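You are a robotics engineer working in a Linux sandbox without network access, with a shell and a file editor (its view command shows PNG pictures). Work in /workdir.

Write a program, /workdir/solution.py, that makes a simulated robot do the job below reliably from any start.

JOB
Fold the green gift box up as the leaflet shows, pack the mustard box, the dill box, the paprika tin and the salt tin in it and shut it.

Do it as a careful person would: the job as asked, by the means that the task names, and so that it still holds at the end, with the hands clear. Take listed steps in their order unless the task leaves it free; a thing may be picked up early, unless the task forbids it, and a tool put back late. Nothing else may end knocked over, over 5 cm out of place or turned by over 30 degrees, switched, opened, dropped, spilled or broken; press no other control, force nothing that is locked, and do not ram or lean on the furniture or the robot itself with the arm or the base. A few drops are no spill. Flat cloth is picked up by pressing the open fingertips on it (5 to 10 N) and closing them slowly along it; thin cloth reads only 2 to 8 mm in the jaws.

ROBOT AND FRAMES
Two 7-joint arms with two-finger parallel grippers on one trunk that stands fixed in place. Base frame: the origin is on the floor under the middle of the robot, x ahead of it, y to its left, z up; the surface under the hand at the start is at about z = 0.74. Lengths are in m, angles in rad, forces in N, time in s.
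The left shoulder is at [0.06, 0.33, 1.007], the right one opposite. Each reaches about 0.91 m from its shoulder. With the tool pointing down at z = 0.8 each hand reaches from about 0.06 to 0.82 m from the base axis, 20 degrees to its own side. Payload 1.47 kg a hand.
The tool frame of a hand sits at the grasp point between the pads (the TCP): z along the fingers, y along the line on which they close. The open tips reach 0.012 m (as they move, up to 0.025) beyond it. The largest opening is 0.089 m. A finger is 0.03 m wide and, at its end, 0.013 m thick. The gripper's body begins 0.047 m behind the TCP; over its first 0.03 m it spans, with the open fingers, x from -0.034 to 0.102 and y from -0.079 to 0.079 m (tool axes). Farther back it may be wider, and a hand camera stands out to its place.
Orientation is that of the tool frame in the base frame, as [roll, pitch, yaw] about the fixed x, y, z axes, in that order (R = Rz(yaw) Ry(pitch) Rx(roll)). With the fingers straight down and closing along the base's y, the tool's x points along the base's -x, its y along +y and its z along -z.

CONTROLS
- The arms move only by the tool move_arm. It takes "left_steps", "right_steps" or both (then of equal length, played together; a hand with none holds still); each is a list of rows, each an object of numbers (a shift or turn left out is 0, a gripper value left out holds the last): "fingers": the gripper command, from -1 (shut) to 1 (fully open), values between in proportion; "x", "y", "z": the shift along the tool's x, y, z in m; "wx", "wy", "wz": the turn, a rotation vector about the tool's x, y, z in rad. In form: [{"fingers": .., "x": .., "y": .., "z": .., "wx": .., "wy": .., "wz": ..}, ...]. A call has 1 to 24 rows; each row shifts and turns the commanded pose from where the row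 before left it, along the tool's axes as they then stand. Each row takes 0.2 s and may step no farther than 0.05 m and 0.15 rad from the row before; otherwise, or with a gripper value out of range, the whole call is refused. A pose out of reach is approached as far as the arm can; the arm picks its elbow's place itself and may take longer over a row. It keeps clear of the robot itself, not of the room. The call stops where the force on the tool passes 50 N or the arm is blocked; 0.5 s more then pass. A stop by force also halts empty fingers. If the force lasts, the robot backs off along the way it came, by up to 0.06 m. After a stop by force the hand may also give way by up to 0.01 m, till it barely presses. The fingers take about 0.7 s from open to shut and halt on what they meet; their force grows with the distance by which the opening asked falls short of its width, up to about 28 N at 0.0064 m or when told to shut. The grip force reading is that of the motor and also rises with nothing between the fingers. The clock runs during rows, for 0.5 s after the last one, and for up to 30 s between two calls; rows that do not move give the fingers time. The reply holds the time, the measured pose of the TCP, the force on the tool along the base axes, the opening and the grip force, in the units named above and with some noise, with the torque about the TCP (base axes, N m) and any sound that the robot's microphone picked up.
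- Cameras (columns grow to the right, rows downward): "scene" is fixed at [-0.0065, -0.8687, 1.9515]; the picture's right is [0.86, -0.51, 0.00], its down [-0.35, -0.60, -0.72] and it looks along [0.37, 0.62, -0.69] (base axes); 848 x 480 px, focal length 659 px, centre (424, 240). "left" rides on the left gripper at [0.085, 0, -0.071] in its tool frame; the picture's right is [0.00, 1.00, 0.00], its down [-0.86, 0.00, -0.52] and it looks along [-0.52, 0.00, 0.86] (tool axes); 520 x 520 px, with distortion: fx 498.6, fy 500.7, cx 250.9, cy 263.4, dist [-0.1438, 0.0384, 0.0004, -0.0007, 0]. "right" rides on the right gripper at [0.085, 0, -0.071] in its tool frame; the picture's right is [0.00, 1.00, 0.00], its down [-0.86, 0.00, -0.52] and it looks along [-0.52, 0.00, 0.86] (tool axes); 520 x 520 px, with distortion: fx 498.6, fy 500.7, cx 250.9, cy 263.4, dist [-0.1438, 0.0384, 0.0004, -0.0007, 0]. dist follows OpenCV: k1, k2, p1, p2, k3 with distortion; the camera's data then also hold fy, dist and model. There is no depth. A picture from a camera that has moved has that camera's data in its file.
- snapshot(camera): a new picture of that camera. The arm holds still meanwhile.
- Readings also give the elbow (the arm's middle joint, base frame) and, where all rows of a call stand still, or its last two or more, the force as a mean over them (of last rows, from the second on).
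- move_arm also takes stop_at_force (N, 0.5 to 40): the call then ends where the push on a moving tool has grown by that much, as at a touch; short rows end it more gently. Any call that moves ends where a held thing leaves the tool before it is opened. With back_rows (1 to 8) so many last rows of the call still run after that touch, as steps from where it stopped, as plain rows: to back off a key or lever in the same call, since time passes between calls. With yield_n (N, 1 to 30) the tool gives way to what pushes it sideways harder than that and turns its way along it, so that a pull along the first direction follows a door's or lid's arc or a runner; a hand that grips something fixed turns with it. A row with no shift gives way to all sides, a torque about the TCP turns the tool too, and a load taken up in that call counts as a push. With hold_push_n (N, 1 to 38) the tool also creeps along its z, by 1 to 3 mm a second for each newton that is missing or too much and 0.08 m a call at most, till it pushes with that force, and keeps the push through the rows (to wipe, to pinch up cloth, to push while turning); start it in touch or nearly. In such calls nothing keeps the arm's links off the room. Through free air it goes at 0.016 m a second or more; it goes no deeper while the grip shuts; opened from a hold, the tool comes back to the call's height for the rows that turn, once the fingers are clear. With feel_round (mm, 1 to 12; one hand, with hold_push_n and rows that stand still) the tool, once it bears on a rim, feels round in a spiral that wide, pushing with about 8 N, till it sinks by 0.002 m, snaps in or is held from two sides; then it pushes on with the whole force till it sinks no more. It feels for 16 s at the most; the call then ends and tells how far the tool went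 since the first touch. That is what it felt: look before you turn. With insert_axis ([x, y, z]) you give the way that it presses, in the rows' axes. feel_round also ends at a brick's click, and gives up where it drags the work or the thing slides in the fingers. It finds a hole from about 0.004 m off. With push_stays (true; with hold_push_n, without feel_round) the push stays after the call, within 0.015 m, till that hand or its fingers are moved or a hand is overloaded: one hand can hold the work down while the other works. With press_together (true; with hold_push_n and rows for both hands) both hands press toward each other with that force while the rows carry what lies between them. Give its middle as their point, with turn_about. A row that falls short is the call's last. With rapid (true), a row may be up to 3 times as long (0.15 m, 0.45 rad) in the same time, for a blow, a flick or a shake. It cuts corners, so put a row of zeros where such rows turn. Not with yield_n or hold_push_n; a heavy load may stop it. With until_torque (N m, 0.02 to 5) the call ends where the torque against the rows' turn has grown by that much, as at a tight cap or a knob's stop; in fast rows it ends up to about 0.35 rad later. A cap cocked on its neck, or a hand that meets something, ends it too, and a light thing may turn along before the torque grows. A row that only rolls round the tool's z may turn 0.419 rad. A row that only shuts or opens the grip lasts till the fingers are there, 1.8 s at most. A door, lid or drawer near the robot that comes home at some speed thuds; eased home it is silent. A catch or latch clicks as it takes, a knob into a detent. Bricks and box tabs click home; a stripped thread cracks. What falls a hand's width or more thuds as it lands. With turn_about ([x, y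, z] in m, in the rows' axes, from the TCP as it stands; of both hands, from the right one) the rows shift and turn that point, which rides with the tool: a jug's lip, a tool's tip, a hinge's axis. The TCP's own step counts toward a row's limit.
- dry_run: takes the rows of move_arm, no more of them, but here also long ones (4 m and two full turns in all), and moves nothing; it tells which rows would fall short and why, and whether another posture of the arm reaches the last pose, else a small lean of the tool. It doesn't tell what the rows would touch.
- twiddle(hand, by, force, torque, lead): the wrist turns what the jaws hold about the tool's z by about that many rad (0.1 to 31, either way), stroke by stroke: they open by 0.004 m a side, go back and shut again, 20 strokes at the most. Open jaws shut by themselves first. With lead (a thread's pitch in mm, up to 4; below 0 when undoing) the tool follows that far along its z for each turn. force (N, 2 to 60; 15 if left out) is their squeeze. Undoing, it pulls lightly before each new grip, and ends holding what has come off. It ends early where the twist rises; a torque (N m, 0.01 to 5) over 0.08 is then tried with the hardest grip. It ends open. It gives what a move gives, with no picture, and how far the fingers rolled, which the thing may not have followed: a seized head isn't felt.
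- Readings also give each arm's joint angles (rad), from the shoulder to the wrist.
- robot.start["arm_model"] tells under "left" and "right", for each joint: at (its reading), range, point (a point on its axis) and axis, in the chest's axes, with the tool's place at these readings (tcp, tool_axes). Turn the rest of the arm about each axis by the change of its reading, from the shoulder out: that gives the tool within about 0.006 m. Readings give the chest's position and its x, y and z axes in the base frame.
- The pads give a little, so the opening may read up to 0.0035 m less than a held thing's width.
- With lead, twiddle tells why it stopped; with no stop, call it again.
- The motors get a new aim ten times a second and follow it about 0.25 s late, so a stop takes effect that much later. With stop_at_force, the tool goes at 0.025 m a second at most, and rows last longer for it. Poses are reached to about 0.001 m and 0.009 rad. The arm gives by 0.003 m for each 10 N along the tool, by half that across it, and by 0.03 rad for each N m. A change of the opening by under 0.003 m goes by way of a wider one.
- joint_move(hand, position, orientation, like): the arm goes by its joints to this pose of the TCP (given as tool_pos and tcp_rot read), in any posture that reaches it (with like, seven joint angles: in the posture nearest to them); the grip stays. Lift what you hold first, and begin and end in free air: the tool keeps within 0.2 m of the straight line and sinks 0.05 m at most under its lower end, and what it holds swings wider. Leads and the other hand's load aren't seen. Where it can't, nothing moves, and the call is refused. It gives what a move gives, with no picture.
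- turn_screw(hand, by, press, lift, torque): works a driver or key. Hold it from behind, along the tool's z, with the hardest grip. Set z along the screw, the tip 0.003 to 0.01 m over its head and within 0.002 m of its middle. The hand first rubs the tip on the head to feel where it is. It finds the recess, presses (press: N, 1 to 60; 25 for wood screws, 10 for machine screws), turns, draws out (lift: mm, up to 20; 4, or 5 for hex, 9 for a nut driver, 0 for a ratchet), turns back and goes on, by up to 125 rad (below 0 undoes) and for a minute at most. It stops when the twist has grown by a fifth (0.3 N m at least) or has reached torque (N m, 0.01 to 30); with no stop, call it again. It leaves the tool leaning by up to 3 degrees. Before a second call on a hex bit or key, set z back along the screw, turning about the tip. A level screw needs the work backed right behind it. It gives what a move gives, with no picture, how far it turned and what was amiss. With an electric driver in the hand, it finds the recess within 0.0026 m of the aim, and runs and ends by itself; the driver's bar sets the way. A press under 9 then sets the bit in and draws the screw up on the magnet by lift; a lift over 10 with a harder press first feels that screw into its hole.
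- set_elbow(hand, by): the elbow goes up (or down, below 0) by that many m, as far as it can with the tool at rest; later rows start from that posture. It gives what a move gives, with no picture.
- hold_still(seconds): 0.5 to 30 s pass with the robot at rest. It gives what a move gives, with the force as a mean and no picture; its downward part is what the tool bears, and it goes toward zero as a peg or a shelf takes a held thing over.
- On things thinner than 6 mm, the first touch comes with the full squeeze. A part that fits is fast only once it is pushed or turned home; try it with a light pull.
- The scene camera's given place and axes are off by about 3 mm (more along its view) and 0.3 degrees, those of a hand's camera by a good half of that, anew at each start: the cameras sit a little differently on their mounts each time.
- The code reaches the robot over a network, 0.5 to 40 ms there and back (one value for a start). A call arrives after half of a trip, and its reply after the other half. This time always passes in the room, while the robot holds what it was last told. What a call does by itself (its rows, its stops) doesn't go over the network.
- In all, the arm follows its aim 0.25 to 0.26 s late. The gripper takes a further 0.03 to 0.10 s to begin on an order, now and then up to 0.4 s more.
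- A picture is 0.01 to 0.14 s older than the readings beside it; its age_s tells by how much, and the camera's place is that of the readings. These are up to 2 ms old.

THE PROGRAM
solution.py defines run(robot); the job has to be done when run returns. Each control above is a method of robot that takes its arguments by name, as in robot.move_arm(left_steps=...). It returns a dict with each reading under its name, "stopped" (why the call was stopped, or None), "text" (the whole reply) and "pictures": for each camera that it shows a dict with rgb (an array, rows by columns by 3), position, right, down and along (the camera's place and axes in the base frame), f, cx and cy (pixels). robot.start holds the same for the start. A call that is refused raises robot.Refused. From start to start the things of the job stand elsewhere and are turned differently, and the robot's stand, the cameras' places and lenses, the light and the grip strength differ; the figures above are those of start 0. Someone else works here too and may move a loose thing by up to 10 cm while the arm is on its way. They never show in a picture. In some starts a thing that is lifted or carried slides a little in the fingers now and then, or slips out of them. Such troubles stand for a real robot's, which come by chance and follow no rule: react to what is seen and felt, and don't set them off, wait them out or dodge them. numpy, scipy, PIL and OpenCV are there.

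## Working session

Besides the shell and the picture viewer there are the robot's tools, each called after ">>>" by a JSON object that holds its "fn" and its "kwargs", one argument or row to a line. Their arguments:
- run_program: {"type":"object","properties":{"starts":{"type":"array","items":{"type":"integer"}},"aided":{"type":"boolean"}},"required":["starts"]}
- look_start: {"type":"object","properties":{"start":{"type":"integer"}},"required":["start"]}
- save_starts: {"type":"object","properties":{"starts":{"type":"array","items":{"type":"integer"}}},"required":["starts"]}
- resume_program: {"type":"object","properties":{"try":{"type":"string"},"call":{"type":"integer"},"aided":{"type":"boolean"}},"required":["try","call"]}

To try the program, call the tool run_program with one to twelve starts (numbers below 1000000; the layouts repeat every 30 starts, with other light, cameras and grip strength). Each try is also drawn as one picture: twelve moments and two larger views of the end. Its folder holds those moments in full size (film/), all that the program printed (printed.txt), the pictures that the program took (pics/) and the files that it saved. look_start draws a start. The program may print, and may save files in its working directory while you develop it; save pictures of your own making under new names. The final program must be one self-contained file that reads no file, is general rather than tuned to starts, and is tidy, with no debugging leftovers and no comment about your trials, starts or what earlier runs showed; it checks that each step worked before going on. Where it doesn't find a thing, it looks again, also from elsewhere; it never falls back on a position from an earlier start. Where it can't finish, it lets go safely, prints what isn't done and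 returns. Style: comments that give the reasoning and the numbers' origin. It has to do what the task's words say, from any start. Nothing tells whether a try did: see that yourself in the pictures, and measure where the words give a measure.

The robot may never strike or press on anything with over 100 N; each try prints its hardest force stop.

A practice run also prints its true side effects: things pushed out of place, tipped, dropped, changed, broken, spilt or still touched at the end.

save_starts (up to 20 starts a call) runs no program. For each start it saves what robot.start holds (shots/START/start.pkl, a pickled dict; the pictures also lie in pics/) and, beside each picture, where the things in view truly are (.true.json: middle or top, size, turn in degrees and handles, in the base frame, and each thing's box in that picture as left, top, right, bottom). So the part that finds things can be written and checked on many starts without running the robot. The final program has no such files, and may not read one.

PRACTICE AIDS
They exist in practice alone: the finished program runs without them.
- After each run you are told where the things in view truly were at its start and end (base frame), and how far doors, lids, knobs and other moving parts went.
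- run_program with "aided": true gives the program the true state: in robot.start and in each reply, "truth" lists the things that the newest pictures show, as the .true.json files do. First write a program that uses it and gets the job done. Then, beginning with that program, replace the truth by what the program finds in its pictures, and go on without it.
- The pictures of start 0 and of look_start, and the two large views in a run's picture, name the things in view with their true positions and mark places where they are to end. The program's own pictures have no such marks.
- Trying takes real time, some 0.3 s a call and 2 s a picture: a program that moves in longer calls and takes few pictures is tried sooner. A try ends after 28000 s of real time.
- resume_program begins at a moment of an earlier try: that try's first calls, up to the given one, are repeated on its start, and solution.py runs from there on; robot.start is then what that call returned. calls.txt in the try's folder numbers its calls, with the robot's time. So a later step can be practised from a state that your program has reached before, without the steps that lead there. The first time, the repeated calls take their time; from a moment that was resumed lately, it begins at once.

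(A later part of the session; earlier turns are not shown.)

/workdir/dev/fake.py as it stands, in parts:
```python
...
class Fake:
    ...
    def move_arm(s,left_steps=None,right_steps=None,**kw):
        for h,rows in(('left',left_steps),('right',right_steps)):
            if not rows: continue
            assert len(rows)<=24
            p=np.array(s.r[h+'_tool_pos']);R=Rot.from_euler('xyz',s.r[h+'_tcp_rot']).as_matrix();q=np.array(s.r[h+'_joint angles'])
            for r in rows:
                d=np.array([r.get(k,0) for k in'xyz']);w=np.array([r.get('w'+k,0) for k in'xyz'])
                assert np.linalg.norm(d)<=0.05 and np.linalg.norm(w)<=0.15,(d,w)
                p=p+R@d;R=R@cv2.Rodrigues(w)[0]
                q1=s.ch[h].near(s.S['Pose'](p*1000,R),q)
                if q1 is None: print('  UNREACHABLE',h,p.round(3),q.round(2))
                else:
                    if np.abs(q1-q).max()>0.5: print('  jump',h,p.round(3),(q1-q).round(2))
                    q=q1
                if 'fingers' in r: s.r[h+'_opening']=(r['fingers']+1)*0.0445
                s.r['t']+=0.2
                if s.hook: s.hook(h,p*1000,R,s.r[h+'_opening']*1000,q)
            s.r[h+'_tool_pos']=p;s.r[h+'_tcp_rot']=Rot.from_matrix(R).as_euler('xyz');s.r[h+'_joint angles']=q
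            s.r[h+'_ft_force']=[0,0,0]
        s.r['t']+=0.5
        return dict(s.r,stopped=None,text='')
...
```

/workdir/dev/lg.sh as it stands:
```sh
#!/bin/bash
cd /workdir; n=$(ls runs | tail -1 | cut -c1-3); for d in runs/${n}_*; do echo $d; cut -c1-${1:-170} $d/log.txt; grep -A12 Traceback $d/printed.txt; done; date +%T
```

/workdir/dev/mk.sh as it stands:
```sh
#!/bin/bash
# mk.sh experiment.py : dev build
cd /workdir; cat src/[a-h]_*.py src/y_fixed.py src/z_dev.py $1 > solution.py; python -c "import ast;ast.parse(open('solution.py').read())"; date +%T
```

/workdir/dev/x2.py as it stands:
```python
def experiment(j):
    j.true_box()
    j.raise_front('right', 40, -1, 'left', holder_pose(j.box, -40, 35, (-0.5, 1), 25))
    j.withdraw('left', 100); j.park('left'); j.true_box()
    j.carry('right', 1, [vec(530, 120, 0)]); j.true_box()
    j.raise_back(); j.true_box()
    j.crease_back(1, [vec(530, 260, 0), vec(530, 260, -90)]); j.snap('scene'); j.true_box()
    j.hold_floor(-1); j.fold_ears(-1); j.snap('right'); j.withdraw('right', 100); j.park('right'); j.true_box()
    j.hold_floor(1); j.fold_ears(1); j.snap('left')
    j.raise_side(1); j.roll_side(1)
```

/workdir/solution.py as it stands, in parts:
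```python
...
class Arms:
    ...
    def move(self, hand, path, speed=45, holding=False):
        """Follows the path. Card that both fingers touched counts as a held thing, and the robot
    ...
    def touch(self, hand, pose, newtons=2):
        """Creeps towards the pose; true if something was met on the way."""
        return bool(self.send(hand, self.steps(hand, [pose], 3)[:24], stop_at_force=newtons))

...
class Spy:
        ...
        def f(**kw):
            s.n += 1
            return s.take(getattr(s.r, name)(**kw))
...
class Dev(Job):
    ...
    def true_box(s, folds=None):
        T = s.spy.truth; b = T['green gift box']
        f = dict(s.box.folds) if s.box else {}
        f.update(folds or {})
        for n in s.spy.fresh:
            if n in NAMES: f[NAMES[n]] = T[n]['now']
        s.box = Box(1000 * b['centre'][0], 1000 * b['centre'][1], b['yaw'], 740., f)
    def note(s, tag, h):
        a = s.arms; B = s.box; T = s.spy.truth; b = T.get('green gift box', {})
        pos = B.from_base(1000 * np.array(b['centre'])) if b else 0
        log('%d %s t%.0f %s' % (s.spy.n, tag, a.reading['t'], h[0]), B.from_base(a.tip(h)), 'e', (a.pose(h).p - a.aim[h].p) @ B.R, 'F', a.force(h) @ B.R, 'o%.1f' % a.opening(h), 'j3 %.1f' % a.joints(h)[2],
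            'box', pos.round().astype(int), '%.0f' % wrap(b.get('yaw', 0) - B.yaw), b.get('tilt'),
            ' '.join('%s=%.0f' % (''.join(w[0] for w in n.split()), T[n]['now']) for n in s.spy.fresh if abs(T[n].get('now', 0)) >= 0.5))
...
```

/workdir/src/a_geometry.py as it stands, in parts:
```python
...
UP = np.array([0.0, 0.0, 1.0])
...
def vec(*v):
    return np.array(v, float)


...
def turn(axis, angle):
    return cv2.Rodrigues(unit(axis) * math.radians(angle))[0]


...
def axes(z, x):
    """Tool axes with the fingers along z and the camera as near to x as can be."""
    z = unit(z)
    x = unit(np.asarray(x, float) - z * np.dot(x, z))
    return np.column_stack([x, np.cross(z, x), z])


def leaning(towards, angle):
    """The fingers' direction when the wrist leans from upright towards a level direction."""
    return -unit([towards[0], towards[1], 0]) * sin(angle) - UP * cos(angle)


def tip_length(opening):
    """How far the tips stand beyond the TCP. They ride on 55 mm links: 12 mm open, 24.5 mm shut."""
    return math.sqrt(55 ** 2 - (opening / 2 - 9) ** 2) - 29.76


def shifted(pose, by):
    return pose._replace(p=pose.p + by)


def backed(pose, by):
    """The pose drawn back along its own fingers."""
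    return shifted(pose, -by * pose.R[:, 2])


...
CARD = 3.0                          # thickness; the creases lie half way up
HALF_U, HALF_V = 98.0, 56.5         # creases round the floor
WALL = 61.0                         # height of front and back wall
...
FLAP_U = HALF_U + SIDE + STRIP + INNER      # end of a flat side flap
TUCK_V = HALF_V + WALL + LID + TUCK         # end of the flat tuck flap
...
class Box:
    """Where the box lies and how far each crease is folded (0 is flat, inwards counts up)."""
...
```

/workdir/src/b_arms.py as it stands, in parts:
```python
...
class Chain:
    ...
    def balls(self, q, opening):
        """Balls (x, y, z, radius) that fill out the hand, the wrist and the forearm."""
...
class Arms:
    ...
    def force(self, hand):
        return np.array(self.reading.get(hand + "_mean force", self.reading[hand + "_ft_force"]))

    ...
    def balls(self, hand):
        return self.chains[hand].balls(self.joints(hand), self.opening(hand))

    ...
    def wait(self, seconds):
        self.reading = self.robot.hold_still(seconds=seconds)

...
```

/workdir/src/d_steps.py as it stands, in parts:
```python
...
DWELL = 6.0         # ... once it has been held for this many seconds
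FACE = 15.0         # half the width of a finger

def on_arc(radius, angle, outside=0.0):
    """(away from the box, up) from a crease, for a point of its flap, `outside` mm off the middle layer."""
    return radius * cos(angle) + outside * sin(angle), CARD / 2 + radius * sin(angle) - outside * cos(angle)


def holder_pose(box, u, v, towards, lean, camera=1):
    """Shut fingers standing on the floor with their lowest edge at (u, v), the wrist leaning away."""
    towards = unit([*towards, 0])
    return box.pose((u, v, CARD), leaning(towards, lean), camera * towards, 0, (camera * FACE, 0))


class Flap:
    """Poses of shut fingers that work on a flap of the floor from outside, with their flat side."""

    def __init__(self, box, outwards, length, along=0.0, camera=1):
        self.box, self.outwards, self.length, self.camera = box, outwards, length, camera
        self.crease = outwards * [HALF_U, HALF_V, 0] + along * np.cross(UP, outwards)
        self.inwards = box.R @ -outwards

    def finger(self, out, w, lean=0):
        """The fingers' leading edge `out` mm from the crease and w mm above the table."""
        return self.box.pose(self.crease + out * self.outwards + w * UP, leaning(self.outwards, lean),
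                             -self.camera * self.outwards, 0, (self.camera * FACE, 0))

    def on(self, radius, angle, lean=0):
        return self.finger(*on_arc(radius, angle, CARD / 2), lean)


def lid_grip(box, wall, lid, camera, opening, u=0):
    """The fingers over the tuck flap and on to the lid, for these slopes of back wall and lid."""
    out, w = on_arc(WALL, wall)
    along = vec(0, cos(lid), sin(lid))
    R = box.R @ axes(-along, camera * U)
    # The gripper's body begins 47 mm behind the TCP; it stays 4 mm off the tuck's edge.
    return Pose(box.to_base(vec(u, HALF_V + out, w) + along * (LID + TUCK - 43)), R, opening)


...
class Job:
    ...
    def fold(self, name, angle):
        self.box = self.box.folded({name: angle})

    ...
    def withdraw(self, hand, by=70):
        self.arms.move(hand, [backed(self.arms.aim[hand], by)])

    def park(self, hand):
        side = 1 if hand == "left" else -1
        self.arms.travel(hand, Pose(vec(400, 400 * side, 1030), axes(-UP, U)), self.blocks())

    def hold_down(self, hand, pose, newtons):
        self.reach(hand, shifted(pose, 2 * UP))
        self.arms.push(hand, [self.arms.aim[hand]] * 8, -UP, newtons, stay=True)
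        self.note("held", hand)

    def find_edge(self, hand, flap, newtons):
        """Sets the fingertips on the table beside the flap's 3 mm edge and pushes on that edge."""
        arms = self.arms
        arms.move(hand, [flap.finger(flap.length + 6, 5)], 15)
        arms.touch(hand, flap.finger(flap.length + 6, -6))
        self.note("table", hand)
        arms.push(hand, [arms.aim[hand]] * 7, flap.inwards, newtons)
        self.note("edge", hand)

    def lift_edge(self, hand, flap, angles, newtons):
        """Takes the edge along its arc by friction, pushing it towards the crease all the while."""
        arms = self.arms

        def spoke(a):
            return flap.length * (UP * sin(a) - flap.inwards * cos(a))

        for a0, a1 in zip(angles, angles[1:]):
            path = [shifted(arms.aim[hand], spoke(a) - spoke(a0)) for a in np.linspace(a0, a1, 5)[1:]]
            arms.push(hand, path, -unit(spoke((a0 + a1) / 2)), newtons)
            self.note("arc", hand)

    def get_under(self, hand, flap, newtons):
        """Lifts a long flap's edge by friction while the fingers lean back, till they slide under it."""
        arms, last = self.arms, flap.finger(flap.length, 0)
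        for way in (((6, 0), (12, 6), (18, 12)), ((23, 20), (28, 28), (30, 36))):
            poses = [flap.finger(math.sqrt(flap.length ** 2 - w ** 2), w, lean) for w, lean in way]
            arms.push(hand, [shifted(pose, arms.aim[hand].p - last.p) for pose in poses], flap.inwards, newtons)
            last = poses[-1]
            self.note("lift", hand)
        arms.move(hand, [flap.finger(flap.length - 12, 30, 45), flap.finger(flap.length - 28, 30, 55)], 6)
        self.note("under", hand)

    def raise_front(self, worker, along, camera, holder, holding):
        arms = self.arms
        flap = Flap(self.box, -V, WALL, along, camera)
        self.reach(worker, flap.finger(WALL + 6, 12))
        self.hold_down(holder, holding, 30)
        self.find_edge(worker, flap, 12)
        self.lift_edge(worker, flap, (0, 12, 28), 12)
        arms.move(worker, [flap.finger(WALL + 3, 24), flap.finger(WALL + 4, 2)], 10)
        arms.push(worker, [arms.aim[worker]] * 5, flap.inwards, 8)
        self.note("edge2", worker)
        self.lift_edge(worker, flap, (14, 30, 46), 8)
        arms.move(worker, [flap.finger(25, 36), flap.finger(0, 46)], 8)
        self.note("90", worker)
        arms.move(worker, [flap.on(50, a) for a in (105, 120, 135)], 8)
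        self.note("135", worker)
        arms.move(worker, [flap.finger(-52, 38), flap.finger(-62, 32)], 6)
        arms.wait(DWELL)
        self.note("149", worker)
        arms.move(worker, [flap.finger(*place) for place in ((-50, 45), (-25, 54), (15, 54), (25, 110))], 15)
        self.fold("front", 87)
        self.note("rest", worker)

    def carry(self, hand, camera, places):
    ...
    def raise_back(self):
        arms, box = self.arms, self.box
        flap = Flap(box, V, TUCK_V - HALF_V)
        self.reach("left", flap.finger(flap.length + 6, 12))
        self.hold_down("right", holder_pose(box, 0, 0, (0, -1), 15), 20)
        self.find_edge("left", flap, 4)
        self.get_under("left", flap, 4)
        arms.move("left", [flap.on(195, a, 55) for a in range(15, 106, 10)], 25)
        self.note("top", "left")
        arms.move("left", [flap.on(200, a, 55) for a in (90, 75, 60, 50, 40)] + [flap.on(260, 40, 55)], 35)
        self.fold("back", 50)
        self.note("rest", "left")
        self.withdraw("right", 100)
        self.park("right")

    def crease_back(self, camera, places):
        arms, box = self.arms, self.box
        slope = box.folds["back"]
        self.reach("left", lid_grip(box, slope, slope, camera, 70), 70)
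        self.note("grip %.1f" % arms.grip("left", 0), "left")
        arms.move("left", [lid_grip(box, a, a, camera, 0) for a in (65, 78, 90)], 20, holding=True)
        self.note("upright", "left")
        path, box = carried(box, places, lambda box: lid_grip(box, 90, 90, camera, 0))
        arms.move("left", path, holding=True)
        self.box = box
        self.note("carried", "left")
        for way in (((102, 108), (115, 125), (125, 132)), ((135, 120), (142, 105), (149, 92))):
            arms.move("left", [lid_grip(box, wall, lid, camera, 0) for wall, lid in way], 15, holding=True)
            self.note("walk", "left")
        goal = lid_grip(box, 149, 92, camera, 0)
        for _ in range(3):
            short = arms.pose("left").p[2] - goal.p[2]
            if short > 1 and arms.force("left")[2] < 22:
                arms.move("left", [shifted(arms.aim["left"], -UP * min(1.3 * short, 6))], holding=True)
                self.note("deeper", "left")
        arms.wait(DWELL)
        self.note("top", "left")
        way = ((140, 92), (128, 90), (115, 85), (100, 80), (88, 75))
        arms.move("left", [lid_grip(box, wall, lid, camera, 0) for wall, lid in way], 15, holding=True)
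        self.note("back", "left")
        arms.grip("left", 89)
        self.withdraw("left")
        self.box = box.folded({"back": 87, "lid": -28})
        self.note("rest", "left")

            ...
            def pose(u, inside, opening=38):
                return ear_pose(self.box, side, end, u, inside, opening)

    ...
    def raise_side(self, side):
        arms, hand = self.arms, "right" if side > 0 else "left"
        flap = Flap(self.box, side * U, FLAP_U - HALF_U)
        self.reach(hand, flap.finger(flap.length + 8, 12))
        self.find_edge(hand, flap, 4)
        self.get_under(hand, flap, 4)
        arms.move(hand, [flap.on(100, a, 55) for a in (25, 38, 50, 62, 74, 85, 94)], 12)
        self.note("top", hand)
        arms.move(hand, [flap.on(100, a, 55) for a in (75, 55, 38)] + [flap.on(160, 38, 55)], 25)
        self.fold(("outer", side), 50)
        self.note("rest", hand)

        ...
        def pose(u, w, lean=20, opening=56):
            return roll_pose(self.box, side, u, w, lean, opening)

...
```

```bash
cd /workdir
python - <<'E'
p='src/a_geometry.py'; s=open(p).read()
s=s.replace('''def backed(pose, by):''','''def swung(pose, spot, axis, angle):
    """The pose turned about a spot that is given in its own axes."""
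    arm, R = pose.R @ spot, turn(axis, angle)
    return pose._replace(p=pose.p + arm - R @ arm, R=R @ pose.R)


def backed(pose, by):''')
open(p,'w').write(s)
p='src/d_steps.py'; s=open(p).read()
a=s.index('class Flap:'); b=s.index('def lid_grip')
s=s[:a]+'''class Flap:
    """Poses of fingers that work on a flap of the floor from outside, with their flat side."""

    def __init__(self, box, outwards, length, opening=0, along=0.0, camera=1):
        self.box, self.outwards, self.length, self.opening, self.camera = box, outwards, length, opening, camera
        self.crease = outwards * [HALF_U, HALF_V, 0] + along * np.cross(UP, outwards)
        self.inwards = box.R @ -outwards

    def finger(self, out, w, lean=0):
        """The fingers' leading edge `out` mm from the crease and w mm above the table."""
        return self.box.pose(self.crease + out * self.outwards + w * UP, leaning(self.outwards, lean),
                             -self.camera * self.outwards, self.opening, (self.camera * FACE, 0))

    def on(self, radius, angle, lean=0):
        return self.finger(*on_arc(radius, angle, CARD / 2), lean)


'''+s[b:]
a=s.index('    def find_edge'); b=s.index('    def lift_edge')
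s=s[:a]+'''    def find_edge(self, hand, flap, newtons, twist=0):
        """Sets the fingertips on the table beside the flap's 3 mm edge and pushes on that edge."""
        arms = self.arms
        above, below = (swung(flap.finger(flap.length + 8, w), np.zeros(3), UP, twist) for w in (5, -6))
        arms.move(hand, [above], 15)
        arms.touch(hand, below)
        self.note("table", hand)
        arms.push(hand, [arms.aim[hand]] * 7, flap.inwards, newtons)
        self.note("edge", hand)

'''+s[b:]
a=s.index('    def get_under'); b=s.index('    def raise_front')
s=s[:a]+'''    def get_under(self, hand, flap, newtons):
        """Gets the fingers under a flap that lies flat on the table.

        Friction lifts its edge, but a fingertip never gets lower on that edge than where it began.
        So one finger lifts the edge while the other stays low and then takes it over."""
        arms, twist = self.arms, 5
        self.find_edge(hand, flap, newtons, twist)
        corner, tip = flap.opening / 2 + PAD, tip_length(flap.opening)
        first, second = vec(FACE, -corner, tip), vec(FACE, corner, tip - 13)
        tilt = math.degrees(math.asin(13 / (2 * corner)))

        def push(path, tag):
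            arms.push(hand, path, flap.inwards, newtons)
            self.note(tag, hand)

        push([shifted(swung(arms.aim[hand], first, -flap.inwards, tilt * k / 4), 4 * k * UP) for k in range(1, 5)], "tilt")
        square = swung(arms.aim[hand], first, UP, -twist)
        twisted = swung(square, second, UP, -twist)
        push([square, twisted, twisted] + [swung(twisted, second, flap.inwards, tilt * k / 3) for k in range(1, 4)], "over")
        square = swung(arms.aim[hand], second, UP, twist)
        push([shifted(swung(square, second, np.cross(flap.inwards, UP), lean), lift * UP)
              for lift, lean in ((0, 0), (5, 8), (9, 16), (12, 24), (15, 32), (18, 40))], "lean")
        arms.move(hand, [flap.finger(flap.length - 18, 28, 48), flap.finger(flap.length - 30, 31, 55)], 6)
        self.note("under", hand)

'''+s[b:]
s=s.replace("flap = Flap(self.box, -V, WALL, along, camera)","flap = Flap(self.box, -V, WALL, 0, along, camera)")
s=s.replace("flap = Flap(box, V, TUCK_V - HALF_V)","flap = Flap(box, V, TUCK_V - HALF_V, 46)")
s=s.replace("flap = Flap(self.box, side * U, FLAP_U - HALF_U)","flap = Flap(self.box, side * U, FLAP_U - HALF_U + 3, 46)")
s=s.replace('''        self.find_edge("left", flap, 4)
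        self.get_under("left", flap, 4)''','''        self.get_under("left", flap, 4)''')
s=s.replace('''        self.find_edge(hand, flap, 4)
        self.get_under(hand, flap, 4)''','''        self.get_under(hand, flap, 5)''')
s=s.replace("flap.finger(flap.length + 6, 12))\n        self.hold_down(\"right\"","flap.finger(flap.length + 8, 12))\n        self.hold_down(\"right\"")
s=s.replace("FACE = 15.0 ","PAD = 7.5           # thickness of a fingertip\nFACE = 15.0 ")
open(p,'w').write(s)
E
cat > dev/x3.py <<'E'
def experiment(j):
    arms=j.arms; j.box=Box(526,138,35,740.); j.note('start','right')
    flap = Flap(j.box, -V, WALL, 0, -40, -1)
    flap = Flap(j.box, -V, WALL, 0, 40, -1)
    for p in ((-50, 45), (-38,50), (-25, 54), (-10,54),(0,54), (15, 54), (25, 110)):
        arms.move('right',[flap.finger(*p)],15); j.note(str(p),'right')
    j.withdraw('left', 100); j.park('left'); j.true_box()
    j.carry('right', 1, [vec(530, 120, 0)]); j.true_box()
    j.raise_back()
E
dev/mk.sh dev/x3.py; python - <<'E'
S={}; exec(open('/workdir/solution.py').read(),S); globals().update(S)
b=Box(0,0,0,0); f=Flap(b,V,225,46); p=f.finger(233,0); p=swung(p,np.zeros(3),UP,5)
for y in (-30.5,30.5): print(p.p+p.R@vec(15,y,tip_length(46)))
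q=swung(p,vec(15,-30.5,tip_length(46)),-f.inwards,12)
for y in (-30.5,30.5): print(q.p+q.R@vec(15,y,tip_length(46)))
q=swung(p,vec(15,-30.5,tip_length(46)),np.cross(f.inwards,UP),30); print(q.R[:,2])
E
```

```text
11:31:38
[ 31.7 292.2   0. ]
[-29.1 286.9   0. ]
[ 31.7 292.2   0. ]
[-27.7 286.9  12.6]
[ 0.  -0.5 -0.9]
```

```bash
cd /workdir && sed -i 's/first, second = vec(FACE, -corner, tip), vec(FACE, corner, tip - 13)/first, second = vec(FACE, corner, tip), vec(FACE, -corner, tip - 13)/' src/d_steps.py && dev/mk.sh dev/x3.py
```

```text
11:31:52
```

>>> {"fn": "resume_program", "kwargs": {
  "try": "016_start16",
  "call": 21,
  "aided": true
}}

```text
start 16: the program ran to its end; ended at 104 s after 30 calls; force stops 1, the hardest at 50 N; side effects: gift box is still touched; gift box lid is still touched; gift box flap is still touched; picture: runs/017_start16/film.png
truly, at the start (base frame, m): green gift box middle [0.526, 0.138, 0.741], turned 35.0 degrees; mustard box middle [0.627, -0.094, 0.753], turned -41.0 degrees; green gift box inside top [0.524, 0.141, 0.743], turned 35.0 degrees; dill box middle [0.66, -0.232, 0.753], turned -41.0 degrees; paprika tin middle [0.713, -0.178, 0.753], turned -50.0 degrees; salt tin middle [0.574, -0.148, 0.753], turned -50.0 degrees; green gift box left back ear middle [0.379, 0.138, 0.741], turned to 0.0 degrees (shut 90.0, open 0.0); green gift box back wall middle [0.476, 0.209, 0.741], turned to -0.0 degrees (shut 90.0, open 0.0); green gift box left outer wall middle [0.421, 0.063, 0.741], turned to -0.0 degrees (shut 90.0, open 0.0); green gift box left lid wing middle [0.337, 0.216, 0.741], turned to -0.0 degrees (shut 90.0, open 0.0); green gift box lid middle [0.426, 0.279, 0.741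], turned to -0.0 degrees (shut 90.0, open 0.0); green gift box left wall top middle [0.393, 0.044, 0.741], turned to -0.0 degrees (shut 90.0, open 0.0); green gift box left inner wall middle [0.366, 0.024, 0.741], turned to -0.0 degrees (shut 90.0, open 0.0); green gift box left front ear middle [0.478, -0.001, 0.741], turned to -0.0 degrees (shut 90.0, open 0.0); green gift box front wall middle [0.576, 0.067, 0.741], turned to 0.0 degrees (shut 90.0, open 0.0); green gift box right back ear middle [0.574, 0.277, 0.741], turned to 0.0 degrees (shut 90.0, open 0.0)
truly, at the end (base frame, m): green gift box middle [0.534, 0.121, 0.741], turned 0.0 degrees; mustard box middle [0.627, -0.094, 0.753], turned -41.0 degrees; green gift box inside top [0.534, 0.125, 0.743], turned 0.0 degrees; dill box middle [0.66, -0.232, 0.753], turned -41.0 degrees; paprika tin middle [0.713, -0.178, 0.753], turned -50.0 degrees; salt tin middle [0.574, -0.148, 0.753], turned -50.0 degrees; green gift box tuck flap middle [0.534, 0.134, 0.933], turned to 5.5 degrees (shut 90.0, open 0.0); green gift box back wall middle [0.533, 0.176, 0.772], turned to 92.6 degrees (shut 90.0, open 0.0); green gift box front wall middle [0.534, 0.061, 0.772], turned to 83.0 degrees (shut 90.0, open 0.0); green gift box lid middle [0.534, 0.159, 0.855], turned to 13.4 degrees (shut 90.0, open 0.0); green gift box right back ear middle [0.653, 0.176, 0.771], turned to 0.1 degrees (shut 90.0, open 0.0); green gift box left back ear middle [0.414, 0.175, 0.771], turned to 0.0 degrees (shut 90.0, open 0.0); green gift box right outer wall middle [0.663, 0.121, 0.742], turned to 0.9 degrees (shut 90.0, open 0.0); green gift box left lid wing middle [0.424, 0.159, 0.856], turned to -0.0 degrees (shut 90.0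, open 0.0); green gift box left outer wall middle [0.405, 0.12, 0.742], turned to 0.8 degrees (shut 90.0, open 0.0); green gift box right front ear middle [0.654, 0.061, 0.77], turned to -1.2 degrees (shut 90.0, open 0.0)
truly, parts that move: green gift box left back ear turns from 90 (shut) to 0 (open) degrees: 0 at the start, 0 to 0 on the way, 0 at the end; green gift box back wall turns from 90 (shut) to 0 (open) degrees: -0 at the start, -0 to 92.6 on the way, 92.6 at the end; green gift box left outer wall turns from 90 (shut) to 0 (open) degrees: -0 at the start, -0 to 0.8 on the way, 0.8 at the end; green gift box left lid wing turns from 90 (shut) to 0 (open) degrees: -0 at the start, -0 to -0 on the way, -0 at the end; green gift box lid turns from 90 (shut) to 0 (open) degrees: -0 at the start, -0 to 13.4 on the way, 13.4 at the end; green gift box left wall top turns from 90 (shut) to 0 (open) degrees: -0 at the start, -0 to -0 on the way, 0 at the end; green gift box left inner wall turns from 90 (shut) to 0 (open) degrees: -0 at the start, -0 to -0 on the way, -0 at the end; green gift box left front ear turns from 90 (shut) to 0 (open) degrees: -0 at the start, -14.6 to -0 on the way, -1.2 at the end
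```

```bash
cd /workdir && dev/lg.sh 170
```

```text
runs/017_start16
0 start t53 r [41.6 -8.7 39.9] e [0. 0. 0.] F [-0.5 -2.6  6.5] o0.2 j3 -0.6 box [2 0 1] 1 0 fw=142 rfe=-15 lfe=-15
1 (-50, 45) t54 r [ 41.3 -15.4  45.7] e [1.1 5.8 0.7] F [0.9 2.3 4.4] o0.2 j3 -0.6 box [2 0 1] 1 0 fw=134 rfe=-1 lfe=-1
2 (-38, 50) t54 r [ 40.3 -26.8  50.4] e [0.2 6.3 0.4] F [1.5 2.7 5.8] o0.2 j3 -0.6 box [2 0 1] 1 0 fw=127 rfe=-1 lfe=-1
3 (-25, 54) t55 r [ 40.6 -38.8  56.9] e [0.4 7.3 2.9] F [-1.   2.7  9.5] o0.2 j3 -0.6 box [2 0 1] 1 0 fw=114 rfe=-1 lfe=-1
4 (-10, 54) t56 r [ 41.1 -55.6  61.2] e [0.8 5.6 7.2] F [-1.9  1.1 15. ] o0.2 j3 -0.6 box [2 0 1] 1 0 fw=98 rfe=-1 lfe=-1
5 (0, 54) t56 r [ 41.1 -69.2  61.3] e [0.8 2.  7.3] F [-2.7 -1.9 17.2] o0.2 j3 -0.6 box [2 0 1] 1 0 fw=85 rfe=-1 lfe=-1
6 (15, 54) t58 r [ 41.6 -85.8  57.9] e [1.3 0.6 3.9] F [ 1.  -3.1 11.5] o0.2 j3 -0.6 box [2 0 1] 1 0 fw=69 rfe=-1 lfe=-1
7 (25, 110) t59 r [ 38.1 -94.2 103.4] e [-1.1  1.3 -4. ] F [-0.2 -0.7 -0.2] o0.2 j3 -0.6 box [2 0 1] 1 0 fw=69 lfe=-1 rfe=-1
13 grip 2.9 t73 r [  0.3 -55.9  30.7] e [0.5 0.6 1.9] F [-0.3  0.7  2.9] o2.9 j3 -0.3 box [1 1 2] 0 0 fw=90 lfe=-1 rfe=-1
16 carried t76 r [ -1.5 -57.6  98.9] e [-0.7 -0.6 -0.7] F [0.1 0.7 0.2] o44.7 j3 -0.5 box [0 0 2] 0 0 fw=83 lfe=-1 rfe=-1
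21 held t89 r [ 1.5 15.4  6.1] e [ 0.   0.  16.4] F [-4.9 -4.4 16.4] o0.0 j3 -0.5 box [1 1 1] 0 0 fw=83 rfe=-1 lfe=-1
23 table t91 l [ -1.4 305.3   0.3] e [0. 0. 0.] F [0.4 0.4 0.3] o45.9 j3 -0.0 box [1 1 1] 0 0 fw=83 rfe=-1 lfe=-1
24 edge t93 l [ -0.9 300.3   0.4] e [0.  2.2 0. ] F [0.1 2.2 0.2] o45.9 j3 -0.0 box [1 1 1] 0 0 fw=83 rfe=-1 lfe=-1
25 tilt t94 l [ -2.2 299.4  10.1] e [0.  3.4 0. ] F [ 0.9  3.4 -0.5] o45.9 j3 -0.0 box [1 1 1] 0 0 fw=83 bw=2 l=2 rfe=-1 lfe=-1
26 over t96 l [  3.6 300.2   3.3] e [0.  3.6 0. ] F [-0.2  3.6 -0.3] o45.9 j3 -0.0 box [1 1 1] 0 0 fw=83 bw=2 l=2 rfe=-1 lfe=-1
27 lean t98 l [  2.5 279.4  15.8] e [0.  0.6 0. ] F [0.6 0.6 0.2] o45.9 j3 0.2 box [2 1 1] 0 0 tf=2 fw=83 bw=6 l=6 rfe=-1 lfe=-1
28 under t99 l [ -0.2 262.8  18.4] e [0. 0. 0.] F [-0.6  0.2 -0.6] o45.9 j3 0.3 box [2 1 1] 0 0 tf=2 fw=83 bw=7 l=6 rfe=-1 lfe=-1
FAILED the left hand was stopped in row 19 (right hand): the force on the tool passed its limit at 50 N (the readings are from after the stop); the commanded pose is now 
11:36:55
```

```bash
cd /workdir
python - <<'E'
p='src/d_steps.py'; s=open(p).read()
s=s.replace('''        arms.move(worker, [flap.finger(-52, 38), flap.finger(-62, 32)], 6)
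        arms.wait(DWELL)
        self.note("149", worker)
        arms.move(worker, [flap.finger(*place) for place in ((-50, 45), (-25, 54), (15, 54), (25, 110))], 15)
''','''        arms.move(worker, [flap.finger(-52, 38), flap.finger(-62, 30)], 6)
        self.press_down_to(worker, flap.finger(-62, 35), 16)
        arms.wait(DWELL)
        self.note("149", worker)
        arms.move(worker, [flap.finger(-62, 50), flap.finger(-56, 70), flap.finger(-30, 110)], 12)
''')
s=s.replace('''        goal = lid_grip(box, 149, 92, camera, 0)
        for _ in range(3):
            short = arms.pose("left").p[2] - goal.p[2]
            if short > 1 and arms.force("left")[2] < 22:
                arms.move("left", [shifted(arms.aim["left"], -UP * min(1.3 * short, 6))], holding=True)
                self.note("deeper", "left")
''','''        self.press_down_to("left", lid_grip(box, 149, 92, camera, 0), 20)
''')
s=s.replace('''    def find_edge(''','''    def press_down_to(self, hand, goal, newtons):
        """The arm gives by up to 1 mm a newton: aims lower till the hand is at the goal's height."""
        arms = self.arms
        for _ in range(4):
            short = arms.pose(hand).p[2] - goal.p[2]
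            if short < 1 or arms.force(hand)[2] > newtons:
                break
            arms.move(hand, [shifted(arms.aim[hand], -UP * min(1.3 * short, 5))])
            self.note("deeper", hand)

    def find_edge(''')
s=s.replace("holder_pose(box, 0, 0, (0, -1), 15), 20)","holder_pose(box, 0, -5, (0, -1), 25), 20)")
s=s.replace("for a in range(15, 106, 10)], 25)","for a in range(15, 96, 10)], 25)")
s=s.replace("for a in (90, 75, 60, 50, 40)]","for a in (80, 65, 50, 38)]").replace('[flap.on(260, 40, 55)], 35)\n        self.fold("back", 50)','[flap.on(260, 38, 55)], 35)\n        self.fold("back", 43)')
s=s.replace("flap.on(100, a, 55) for a in (25,","flap.on(100, a, 55) for a in (25,")
open(p,'w').write(s)
p='dev/fake.py'; s=open(p).read()
s=s.replace("                if s.hook:","""                o='left' if h=='right' else 'right'
                g=s.S['gap_between'](s.ch[h].balls(q,s.r[h+'_opening']*1000),s.ch[o].balls(np.array(s.r[o+'_joint angles']),s.r[o+'_opening']*1000))
                if g<12: print('  HANDS',h,'t%.0f'%s.r['t'],p.round(3),'gap %.0f'%g)
                if abs(q[6])>2.85: print('  J7',h,'t%.0f'%s.r['t'],q.round(2))
                if s.hook:""")
s=s.replace("np.abs(q1-q).max()>0.5","np.abs(q1-q).max()>1.15")
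open(p,'w').write(s)
E
dev/mk.sh dev/x2.py; python dev/fake.py 16
```

```text
11:37:32
  HANDS right t42 [0.6 0.1 0.8] gap 11
  HANDS right t42 [0.6 0.1 0.8] gap 7
  HANDS right t42 [0.6 0.2 0.8] gap 5
  HANDS right t49 [0.6 0.2 0.8] gap 4
  HANDS right t49 [0.6 0.2 0.8] gap 6
  HANDS right t49 [0.6 0.2 0.8] gap 10
  J7 left t52 [ 0.5 -0.2 -0.   2.8  0.2  0.1  2.9]
t 239.79999999999643
```

>>> {"fn": "run_program", "kwargs": {
  "starts": [16],
  "aided": true
}}

```text
start 16: the program ran to its end; ended at 267 s after 124 calls; force stops 0; side effects: gift box is still touched; picture: runs/018_start16/film.png
truly, at the start (base frame, m): green gift box middle [0.526, 0.138, 0.741], turned 35.0 degrees; mustard box middle [0.627, -0.094, 0.753], turned -41.0 degrees; green gift box inside top [0.524, 0.141, 0.743], turned 35.0 degrees; dill box middle [0.66, -0.232, 0.753], turned -41.0 degrees; paprika tin middle [0.713, -0.178, 0.753], turned -50.0 degrees; salt tin middle [0.574, -0.148, 0.753], turned -50.0 degrees; green gift box left back ear middle [0.379, 0.138, 0.741], turned to 0.0 degrees (shut 90.0, open 0.0); green gift box back wall middle [0.476, 0.209, 0.741], turned to -0.0 degrees (shut 90.0, open 0.0); green gift box left outer wall middle [0.421, 0.063, 0.741], turned to -0.0 degrees (shut 90.0, open 0.0); green gift box left lid wing middle [0.337, 0.216, 0.741], turned to -0.0 degrees (shut 90.0, open 0.0); green gift box lid middle [0.426, 0.279, 0.741], turned to -0.0 degrees (shut 90.0, open 0.0); green gift box left wall top middle [0.393, 0.044, 0.741], turned to -0.0 degrees (shut 90.0, open 0.0); green gift box left inner wall middle [0.366, 0.024, 0.741], turned to -0.0 degrees (shut 90.0, open 0.0); green gift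 box left front ear middle [0.478, -0.001, 0.741], turned to -0.0 degrees (shut 90.0, open 0.0); green gift box front wall middle [0.576, 0.067, 0.741], turned to 0.0 degrees (shut 90.0, open 0.0); green gift box right back ear middle [0.574, 0.277, 0.741], turned to 0.0 degrees (shut 90.0, open 0.0)
truly, at the end (base frame, m): green gift box middle [0.547, 0.264, 0.741], turned -90.0 degrees; mustard box middle [0.627, -0.094, 0.753], turned -41.0 degrees; green gift box inside top [0.551, 0.264, 0.743], turned -90.0 degrees; dill box middle [0.66, -0.232, 0.753], turned -41.0 degrees; paprika tin middle [0.713, -0.178, 0.753], turned -50.0 degrees; salt tin middle [0.574, -0.148, 0.753], turned -50.0 degrees; green gift box front wall middle [0.489, 0.264, 0.772], turned to 87.9 degrees (shut 90.0, open 0.0); green gift box back wall middle [0.608, 0.264, 0.772], turned to 81.0 degrees (shut 90.0, open 0.0); green gift box left outer wall middle [0.547, 0.393, 0.742], turned to 0.3 degrees (shut 90.0, open 0.0); green gift box right front ear middle [0.487, 0.144, 0.771], turned to -6.0 degrees (shut 90.0, open 0.0); green gift box right lid wing middle [0.648, 0.154, 0.845], turned to 0.3 degrees (shut 90.0, open 0.0); green gift box lid middle [0.648, 0.264, 0.845], turned to -29.8 degrees (shut 90.0, open 0.0); green gift box right back ear middle [0.609, 0.144, 0.77], turned to -1.7 degrees (shut 90.0, open 0.0); green gift box right outer wall middle [0.547, 0.135, 0.742], turned to 0.1 degrees (shut 90.0, open 0.0); green gift box left lid wing middle [0.648, 0.373, 0.845], turned to -0.0 degrees (shut 90.0, open 0.0); green gift box right inner wall middle [0.547, 0.076, 0.765], turned to -0.4 degrees (shut 90.0, open 0.0)
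truly, parts that move: green gift box left back ear turns from 90 (shut) to 0 (open) degrees: 0 at the start, -28.2 to 4.8 on the way, 0.8 at the end; green gift box back wall turns from 90 (shut) to 0 (open) degrees: -0 at the start, -0 to 148.4 on the way, 81 at the end; green gift box left outer wall turns from 90 (shut) to 0 (open) degrees: -0 at the start, -0 to 0.3 on the way, 0.3 at the end; green gift box left lid wing turns from 90 (shut) to 0 (open) degrees: -0 at the start, -0 to -0 on the way, -0 at the end; green gift box lid turns from 90 (shut) to 0 (open) degrees: -0 at the start, -57.8 to 16.5 on the way, -29.8 at the end; green gift box left wall top turns from 90 (shut) to 0 (open) degrees: -0 at the start, -0.2 to -0 on the way, -0.2 at the end; green gift box left inner wall turns from 90 (shut) to 0 (open) degrees: -0 at the start, -0.2 to -0 on the way, -0.2 at the end; green gift box left front ear turns from 90 (shut) to 0 (open) degrees: -0 at the start, -39 to -0 on the way, -14.8 at the end
```

```bash
cd /workdir && dev/lg.sh 170
```

```text
runs/018_start16
8 held t29 l [-33.7  21.2   8.5] e [ 0.  0. 24.] F [-4.9  7.3 24. ] o0.2 j3 0.2 box [ 0 -1  1] 0 0 
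10 table t32 r [  40.3 -140.1    0.1] e [0. 0. 0.] F [0.6 0.4 1.6] o0.1 j3 -0.6 box [ 0 -1  1] 0 0 
11 edge t34 r [  39.6 -133.5    0.1] e [ 0.  -7.5  0. ] F [ 0.7 -7.5  1.3] o0.1 j3 -0.6 box [ 1 -2  1] 0 0 
12 arc t35 r [  39.8 -132.1   11.4] e [ -0.  -12.2   1.3] F [  3.3 -12.6  -2.3] o0.1 j3 -0.6 box [ 2 -1  1] 1 0 fw=11
13 arc t36 r [  40.4 -125.4   28.9] e [ -0.  -11.6   4.2] F [  1.5 -12.7   1.4] o0.1 j3 -0.7 box [ 1 -1  1] 1 0 fw=28
15 edge2 t40 r [  39.4 -132.3    5.4] e [ 0.  -4.6  0. ] F [ 0.3 -4.6  0.4] o0.1 j3 -0.6 box [ 2 -1  1] 1 0 fw=8
16 arc t41 r [  39.2 -128.5   20.4] e [-0.  -8.2  3.3] F [ 1.4 -9.4  0.2] o0.1 j3 -0.6 box [ 2 -1  1] 1 0 fw=23
17 arc t42 r [  39.3 -119.1   36.5] e [-0.  -8.1  6.4] F [  0.1 -10.6   3.2] o0.1 j3 -0.6 box [ 2 -1  1] 1 0 fw=40
18 90 t44 r [ 39.8 -72.4  49.1] e [0. 0. 0.] F [ 0.1 -3.3 -1.9] o0.1 j3 -0.6 box [ 2 -1  1] 1 0 fw=91
19 135 t46 r [ 39.5 -37.1  39.8] e [-0.5 -0.1  1.9] F [-1.7 -3.7  0.6] o0.1 j3 -0.6 box [ 2 -1  1] 1 0 fw=133
21 deeper t48 r [41.5 -6.9 36.6] e [ 1.3  2.4 11.6] F [-5.9 -1.8 12.4] o0.1 j3 -0.6 box [ 2 -1  1] 1 0 fw=145 rfe=-22 lfe=-22
22 deeper t49 r [41.6 -5.1 34.9] e [ 1.4  4.1 12. ] F [-5.8 -0.8 13.2] o0.1 j3 -0.6 box [ 2 -1  1] 1 0 fw=148 rfe=-28 lfe=-28
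23 149 t55 r [42.  -4.4 33.2] e [ 1.8  4.8 10.3] F [-4.9  0.3 10.9] o0.1 j3 -0.6 box [ 2 -1  1] 1 0 fw=149 rfe=-38 lfe=-38
24 rest t57 r [ 40.3 -39.  111.2] e [0.1 1.3 0.7] F [-0.   0.6  0.4] o0.1 j3 -0.6 box [ 2 -1  1] 1 0 fw=88 lfe=-18 rfe=-18
30 grip 2.8 t72 r [  0.5 -56.2  29.3] e [ 0.1 -0.1  0. ] F [ 0.  -0.1  0.2] o2.8 j3 -0.3 box [1 1 2] 0 0 fw=89 rfe=-18 lfe=-18
33 carried t76 r [ -0.  -56.9 101.5] e [-0.1 -0.4  0.1] F [-0.2 -0.6 -0.3] o45.0 j3 -0.5 box [0 0 2] 0 0 fw=88 rfe=-18 lfe=-18
38 held t89 r [ 1.8 10.   8.7] e [ 0.   0.  16.5] F [-5.6 -4.  16.5] o0.1 j3 -0.5 box [1 2 1] 0 0 fw=88 rfe=-18 lfe=-18
40 table t91 l [ -0.4 304.6   0.1] e [0. 0. 0.] F [-0.2  0.5  0.7] o45.9 j3 -0.2 box [1 2 1] 0 0 fw=88 rfe=-18 lfe=-18
41 edge t93 l [ -0.1 301.2   0.1] e [0.  2.4 0. ] F [0.2 2.5 0.1] o45.9 j3 -0.2 box [2 2 1] 0 0 fw=88 rfe=-18 lfe=-18
42 tilt t94 l [ -1.3 300.5  10.1] e [0.  2.6 0. ] F [ 0.   2.6 -0.2] o45.9 j3 -0.2 box [2 2 1] 0 0 fw=88 bw=2 l=2 rfe=-18 lfe=-18
43 over t96 l [  3.7 300.9   3.7] e [0.  2.6 0. ] F [ 0.1  2.6 -0.3] o45.9 j3 -0.2 box [2 2 1] 0 0 fw=88 bw=2 l=2 rfe=-18 lfe=-18
44 lean t98 l [  3.2 280.1  16.6] e [0.  1.6 0. ] F [-0.9  1.6 -0.2] o45.9 j3 0.1 box [2 1 1] 0 0 tf=2 fw=88 bw=6 l=6 rfe=-18 lfe=-18
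45 under t99 l [ -0.7 263.   18.3] e [0. 0. 0.] F [-0.6  1.  -1.5] o45.9 j3 0.1 box [2 1 1] 0 0 tf=2 fw=88 bw=7 l=6 rfe=-18 lfe=-18
46 top t103 l [  1.5  50.2 183.5] e [ 1.5  0.6 -0.1] F [ 0.1  1.5 -0.2] o45.9 j3 0.3 box [2 1 1] 0 0 tf=3 fw=88 bw=88 l=10 rfe=-18 lfe=-18
47 rest t106 l [  0.3 270.5 146. ] e [ 0.2 -0.2 -1.3] F [-0.4  0.2  0.2] o45.9 j3 0.1 box [2 1 1] 0 0 fw=88 bw=36 tf=1 rfe=-18 lfe=-18 l=1
52 grip 3.2 t119 l [ -0.7 184.3  93.7] e [-0.3  0.  -0.4] F [0.3 0.  0. ] o3.2 j3 0.0 box [0 0 2] 0 0 tf=0 l=1 bw=36 fw=88
53 upright t122 l [  2.2  56.4 158.9] e [ 1.3  0.1 -0.2] F [-1.   0.  -0.4] o3.2 j3 0.2 box [  3 -15   2] 0 0 tf=1 l=10 bw=78 fw=87
54 carried t127 l [  0.1  55.3 159.7] e [ 0.1 -0.7  0.2] F [ 0.3 -0.2  0.2] o3.2 j3 0.2 box [  1 -15   2] 0 1 tf=2 l=10 bw=78 fw=87
55 walk t129 l [ -0.5 -44.3 125.5] e [-0.6 -1.3  1.9] F [ 1.1 -1.2  3.8] o3.2 j3 0.9 box [ 1 -6  1] 0 0 tf=-1 l=16 fw=87 bw=117 lfe=-18 rfe=-18
56 walk t131 l [ -0.    1.8 139.1] e [0.  0.6 9.5] F [-0.8 -2.2 15.7] o3.2 j3 -0.0 box [ 0 -2  1] 0 0 tf=-2 l=-43 bw=138 fw=87 lbe=-1 rbe=-1 lfe=-18 rfe=-18
57 deeper t132 l [ -0.1   3.5 137.4] e [-0.1  2.3 12.8] F [-1.4 -3.7 19.3] o2.8 j3 -0.0 box [ 0 -2  1] 0 0 l=-47 bw=140 fw=87 lbe=-5 rbe=-5 lfe=-18 rfe=-18
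58 deeper t132 l [ -0.1   4.  135.6] e [-0.1  2.8 16. ] F [-0.2 -4.  25.1] o3.0 j3 -0.0 box [ 0 -2  1] 0 0 tf=1 l=-50 bw=142 fw=87 lbe=-9 rbe=-9 lfe=-18 rfe=-18
59 top t139 l [ -0.2   2.1 130. ] e [-0.2  1.2 10.4] F [-1.  -4.3 19.7] o3.0 j3 -0.0 box [ 1 -2  1] 0 0 tf=2 l=-58 fw=87 bw=148 lbe=-28 rbe=-28 lfe=-18 rfe=-18
60 back t141 l [ -0.4  83.3 156.7] e [-0.2 -0.3  0.5] F [ 0.4 -0.4 -1. ] o2.9 j3 -0.0 box [ 0 10  2] 0 1 tf=1 l=-24 bw=98 lbe=-11 rbe=-11 fw=87
62 rest t144 l [ -2.7 104.3 236.1] e [-2.6 -0.4 -0. ] F [-1.2 -1.2 -0.1] o88.8 j3 -0.0 box [ 0 11  1] 0 0 tf=1 l=-25 bw=82 lbe=-11 rbe=-11 fw=87 lfe=-18
67 held t154 r [36.7 -1.1  7.3] e [ 0.   0.  15.3] F [ 4.8 -4.3 15.3] o0.1 j3 -0.2 box [-2  1  1] 0 0 fw=87 bw=80 tf=1 rfe=-18 rbe=-11 l=-25
70 ear 75 t162 l [-111.4  -44.8   21.1] e [ 0.5  0.4 -0.6] F [ 0.2  0.1 -0.1] o39.5 j3 0.1 box [-2  3  1] -1 0 lfe=-10 fw=90 bw=80 row=1 rfe=-18 rbe=-11 lbe=-11
72 ear 153 t168 l [-76.9 -47.7  22.8] e [-6.8  0.7  1. ] F [-9.1 -1.7  2.5] o20.5 j3 0.1 box [-1  5  1] -1 0 lfe=-17 fw=93 bw=80 row=1 rfe=-18 rbe=-11
73 ear rest t170 l [-168.5  -47.2   39.4] e [0.2 0.2 0.6] F [0.4 0.4 0.3] o38.0 j3 0.0 box [-1  5  1] -1 0 fw=88 lfe=-15 bw=80 row=1 rfe=-18 rbe=-11
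75 ear 75 t175 l [-113.6   44.8   22.8] e [-1.5 -0.7  0.8] F [-0.4  1.9  0.4] o38.6 j3 0.1 box [-1  5  1] -1 0 lbe=5 fw=88 bw=89 row=1 rfe=-18 lfe=-15
77 ear 153 t181 l [-78.6  50.2  22.5] e [-8.5  1.3  0.6] F [-8.7  5.2 -2.2] o20.6 j3 0.1 box [-1  2  1] 1 0 lbe=-8 fw=88 bw=92 row=0 rfe=-18 rbe=-11
78 ear rest t184 l [-169.8   47.2   39. ] e [-0.6 -0.2  0.3] F [0.2 0.6 0.4] o38.0 j3 0.1 box [-1  2  1] 0 0 fw=88 lbe=1 bw=81 row=0 rfe=-18 rbe=-11
85 held t198 l [-40.4  -0.3   7.4] e [ 0.   0.  17.1] F [ 0.7 -5.9 17.1] o0.0 j3 0.1 box [0 1 1] 0 0 fw=88 bw=80 lfe=-15 lbe=1 l=-29 rfe=-18
88 ear 75 t207 r [111.  -45.7  22.5] e [-0.6 -0.1  0.3] F [ 0.6 -0.3  0. ] o38.1 j3 -0.4 box [-2  2  1] 0 0 rfe=-6 row=1 fw=87 bw=80 lfe=-15 lbe=1 rbe=-11
90 ear 153 t213 r [ 74.1 -47.8  21.5] e [ 4.1  0.6 -0.4] F [ 7.4 -3.2  1.8] o19.9 j3 -0.4 box [-3  3  1] 0 0 rfe=-8 row=1 fw=88 bw=79 lfe=-15 lbe=1 rbe=-11
91 ear rest t215 r [167.8 -47.6  38.8] e [-0.6 -0.1  0.2] F [ 0.2  0.3 -0.3] o38.0 j3 -0.5 box [-3  3  1] 0 0 fw=88 rfe=-6 bw=79 lfe=-15 row=1 lbe=1
93 ear 75 t221 r [111.4  45.6  22.4] e [-0.3  0.1  0.2] F [0.  0.9 0.7] o38.5 j3 -0.4 box [-3  4  1] 0 0 rbe=3 row=0 fw=88 bw=84 lfe=-15 lbe=1
95 ear 153 t227 r [75.  52.6 21.3] e [ 4.9  3.8 -0.5] F [ 3.7  2.9 -0.2] o20.1 j3 -0.4 box [-3  3  1] 0 0 rbe=-6 row=0 fw=88 bw=90 lfe=-15 lbe=1 rfe=-6
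96 ear rest t229 r [169.8  48.9  39.4] e [0.6 0.8 0.6] F [-0.9  0.5 -0.1] o38.0 j3 -0.5 box [-3  3  1] 0 0 fw=88 rbe=-2 bw=81 lfe=-15 row=0 lbe=1
101 table t236 r [251.6  -0.6   0.1] e [0. 0. 0.] F [-0.  -0.6  0.1] o46.1 j3 -0.8 box [-3  3  1] 0 0 fw=88 bw=81 lfe=-15 lbe=1 row=0 l=-30
102 edge t238 r [243.   -0.    0.1] e [ 2.2 -0.   0. ] F [ 2.2 -0.9  1. ] o46.1 j3 -0.8 box [-3  3  1] 0 0 fw=88 bw=81 lfe=-15 lbe=1 l=-30
103 tilt t239 r [241.3   0.5   8.9] e [ 2.9 -0.   0. ] F [ 2.9  0.8 -0.9] o46.6 j3 -0.9 box [-3  3  1] 0 0 riw=4 fw=88 bw=81 rwt=5 lfe=-15 lbe=1 row=2 rfe=-6
104 over t240 r [241.6  -4.6   3.1] e [ 4.6 -0.   0. ] F [ 4.6 -0.4 -0.4] o46.0 j3 -0.9 box [-3  3  1] 0 0 riw=5 fw=88 bw=81 rwt=5 lfe=-15 lbe=1 row=2 rfe=-6
105 lean t242 r [219.7  -4.5  16.1] e [0. 0. 0.] F [-0.2 -0.6 -1.3] o46.0 j3 -0.5 box [-3  3  1] 0 0 riw=13 fw=88 rwt=15 bw=81 lfe=-15 lbe=1 row=2 rfe=-6
106 under t244 r [209.4   0.7  19.5] e [0. 0. 0.] F [ 2.   0.6 -1.1] o46.0 j3 -0.4 box [-3  4  1] 0 0 riw=14 fw=88 rwt=19 bw=81 lfe=-15 lbe=1 row=2 rfe=-6
107 top t247 r [100.2   0.   88.5] e [-0.5  0.  -0.4] F [-0.4  0.6  0.3] o46.0 j3 -0.3 box [-3  4  1] 0 0 fw=88 bw=81 rfe=-6 lfe=-15 rbe=-2 row=1 lbe=1 rwt=41
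108 rest t249 r [233.3  -1.8  85.2] e [-0.1 -1.1 -0.9] F [-1.  -0.2 -0.2] o46.0 j3 -0.4 box [-3  4  1] 0 0 fw=88 bw=81 lfe=-15 lbe=1 rwt=39 l=-30
111 roll t257 r [134.  -21.3  77.7] e [-0.2  0.4 -0.5] F [ 0.7  1.2 -0.1] o56.1 j3 -0.6 box [-3  4  1] 0 0 fw=88 rfe=-6 bw=81 lfe=-15 rwt=39 lbe=1 rbe=-2
113 roll t260 r [ 79.8 -21.6  52.8] e [0.3 0.2 0.2] F [-0.2 -0.3 -0.2] o56.1 j3 -0.6 box [-3  4  1] 0 0 rfe=-6 fw=88 bw=81 lfe=-15 lbe=1 rbe=-2 rwt=39
115 roll t262 r [ 75.5 -21.5  24.9] e [-0.2  0.3  0.5] F [ 0.6 -0.1 -0.2] o56.1 j3 -0.7 box [-3  4  1] 0 0 rfe=-6 fw=88 bw=81 lfe=-15 rwt=39 rbe=-2 lbe=1
117 roll t264 r [ 93.3 -23.5  15.9] e [-0.4 -1.   0.5] F [0.8 0.6 0.3] o14.8 j3 -0.7 box [-3  4  1] 0 0 rfe=-6 fw=88 rwt=39 bw=81 lfe=-15 rbe=-2 lbe=1
119 pinch t265 r [ 94.4 -22.7  15.5] e [-0.1 -0.5  0.3] F [ 0.2 -0.1 -0.2] o0.0 j3 -0.7 box [-3  4  1] 0 0 rfe=-6 fw=88 rwt=39 bw=81 rbe=-2 lfe=-15 lbe=1
122 rolled t267 r [ 94.5 -22.9 116.3] e [-0.  -0.3 -0.5] F [ 0.9 -0.  -0.9] o50.5 j3 -0.7 box [-3  4  1] 0 0 fw=88 bw=81 lfe=-15 lbe=1 rfe=-6 l=-30 rbe=-2
11:48:51
```

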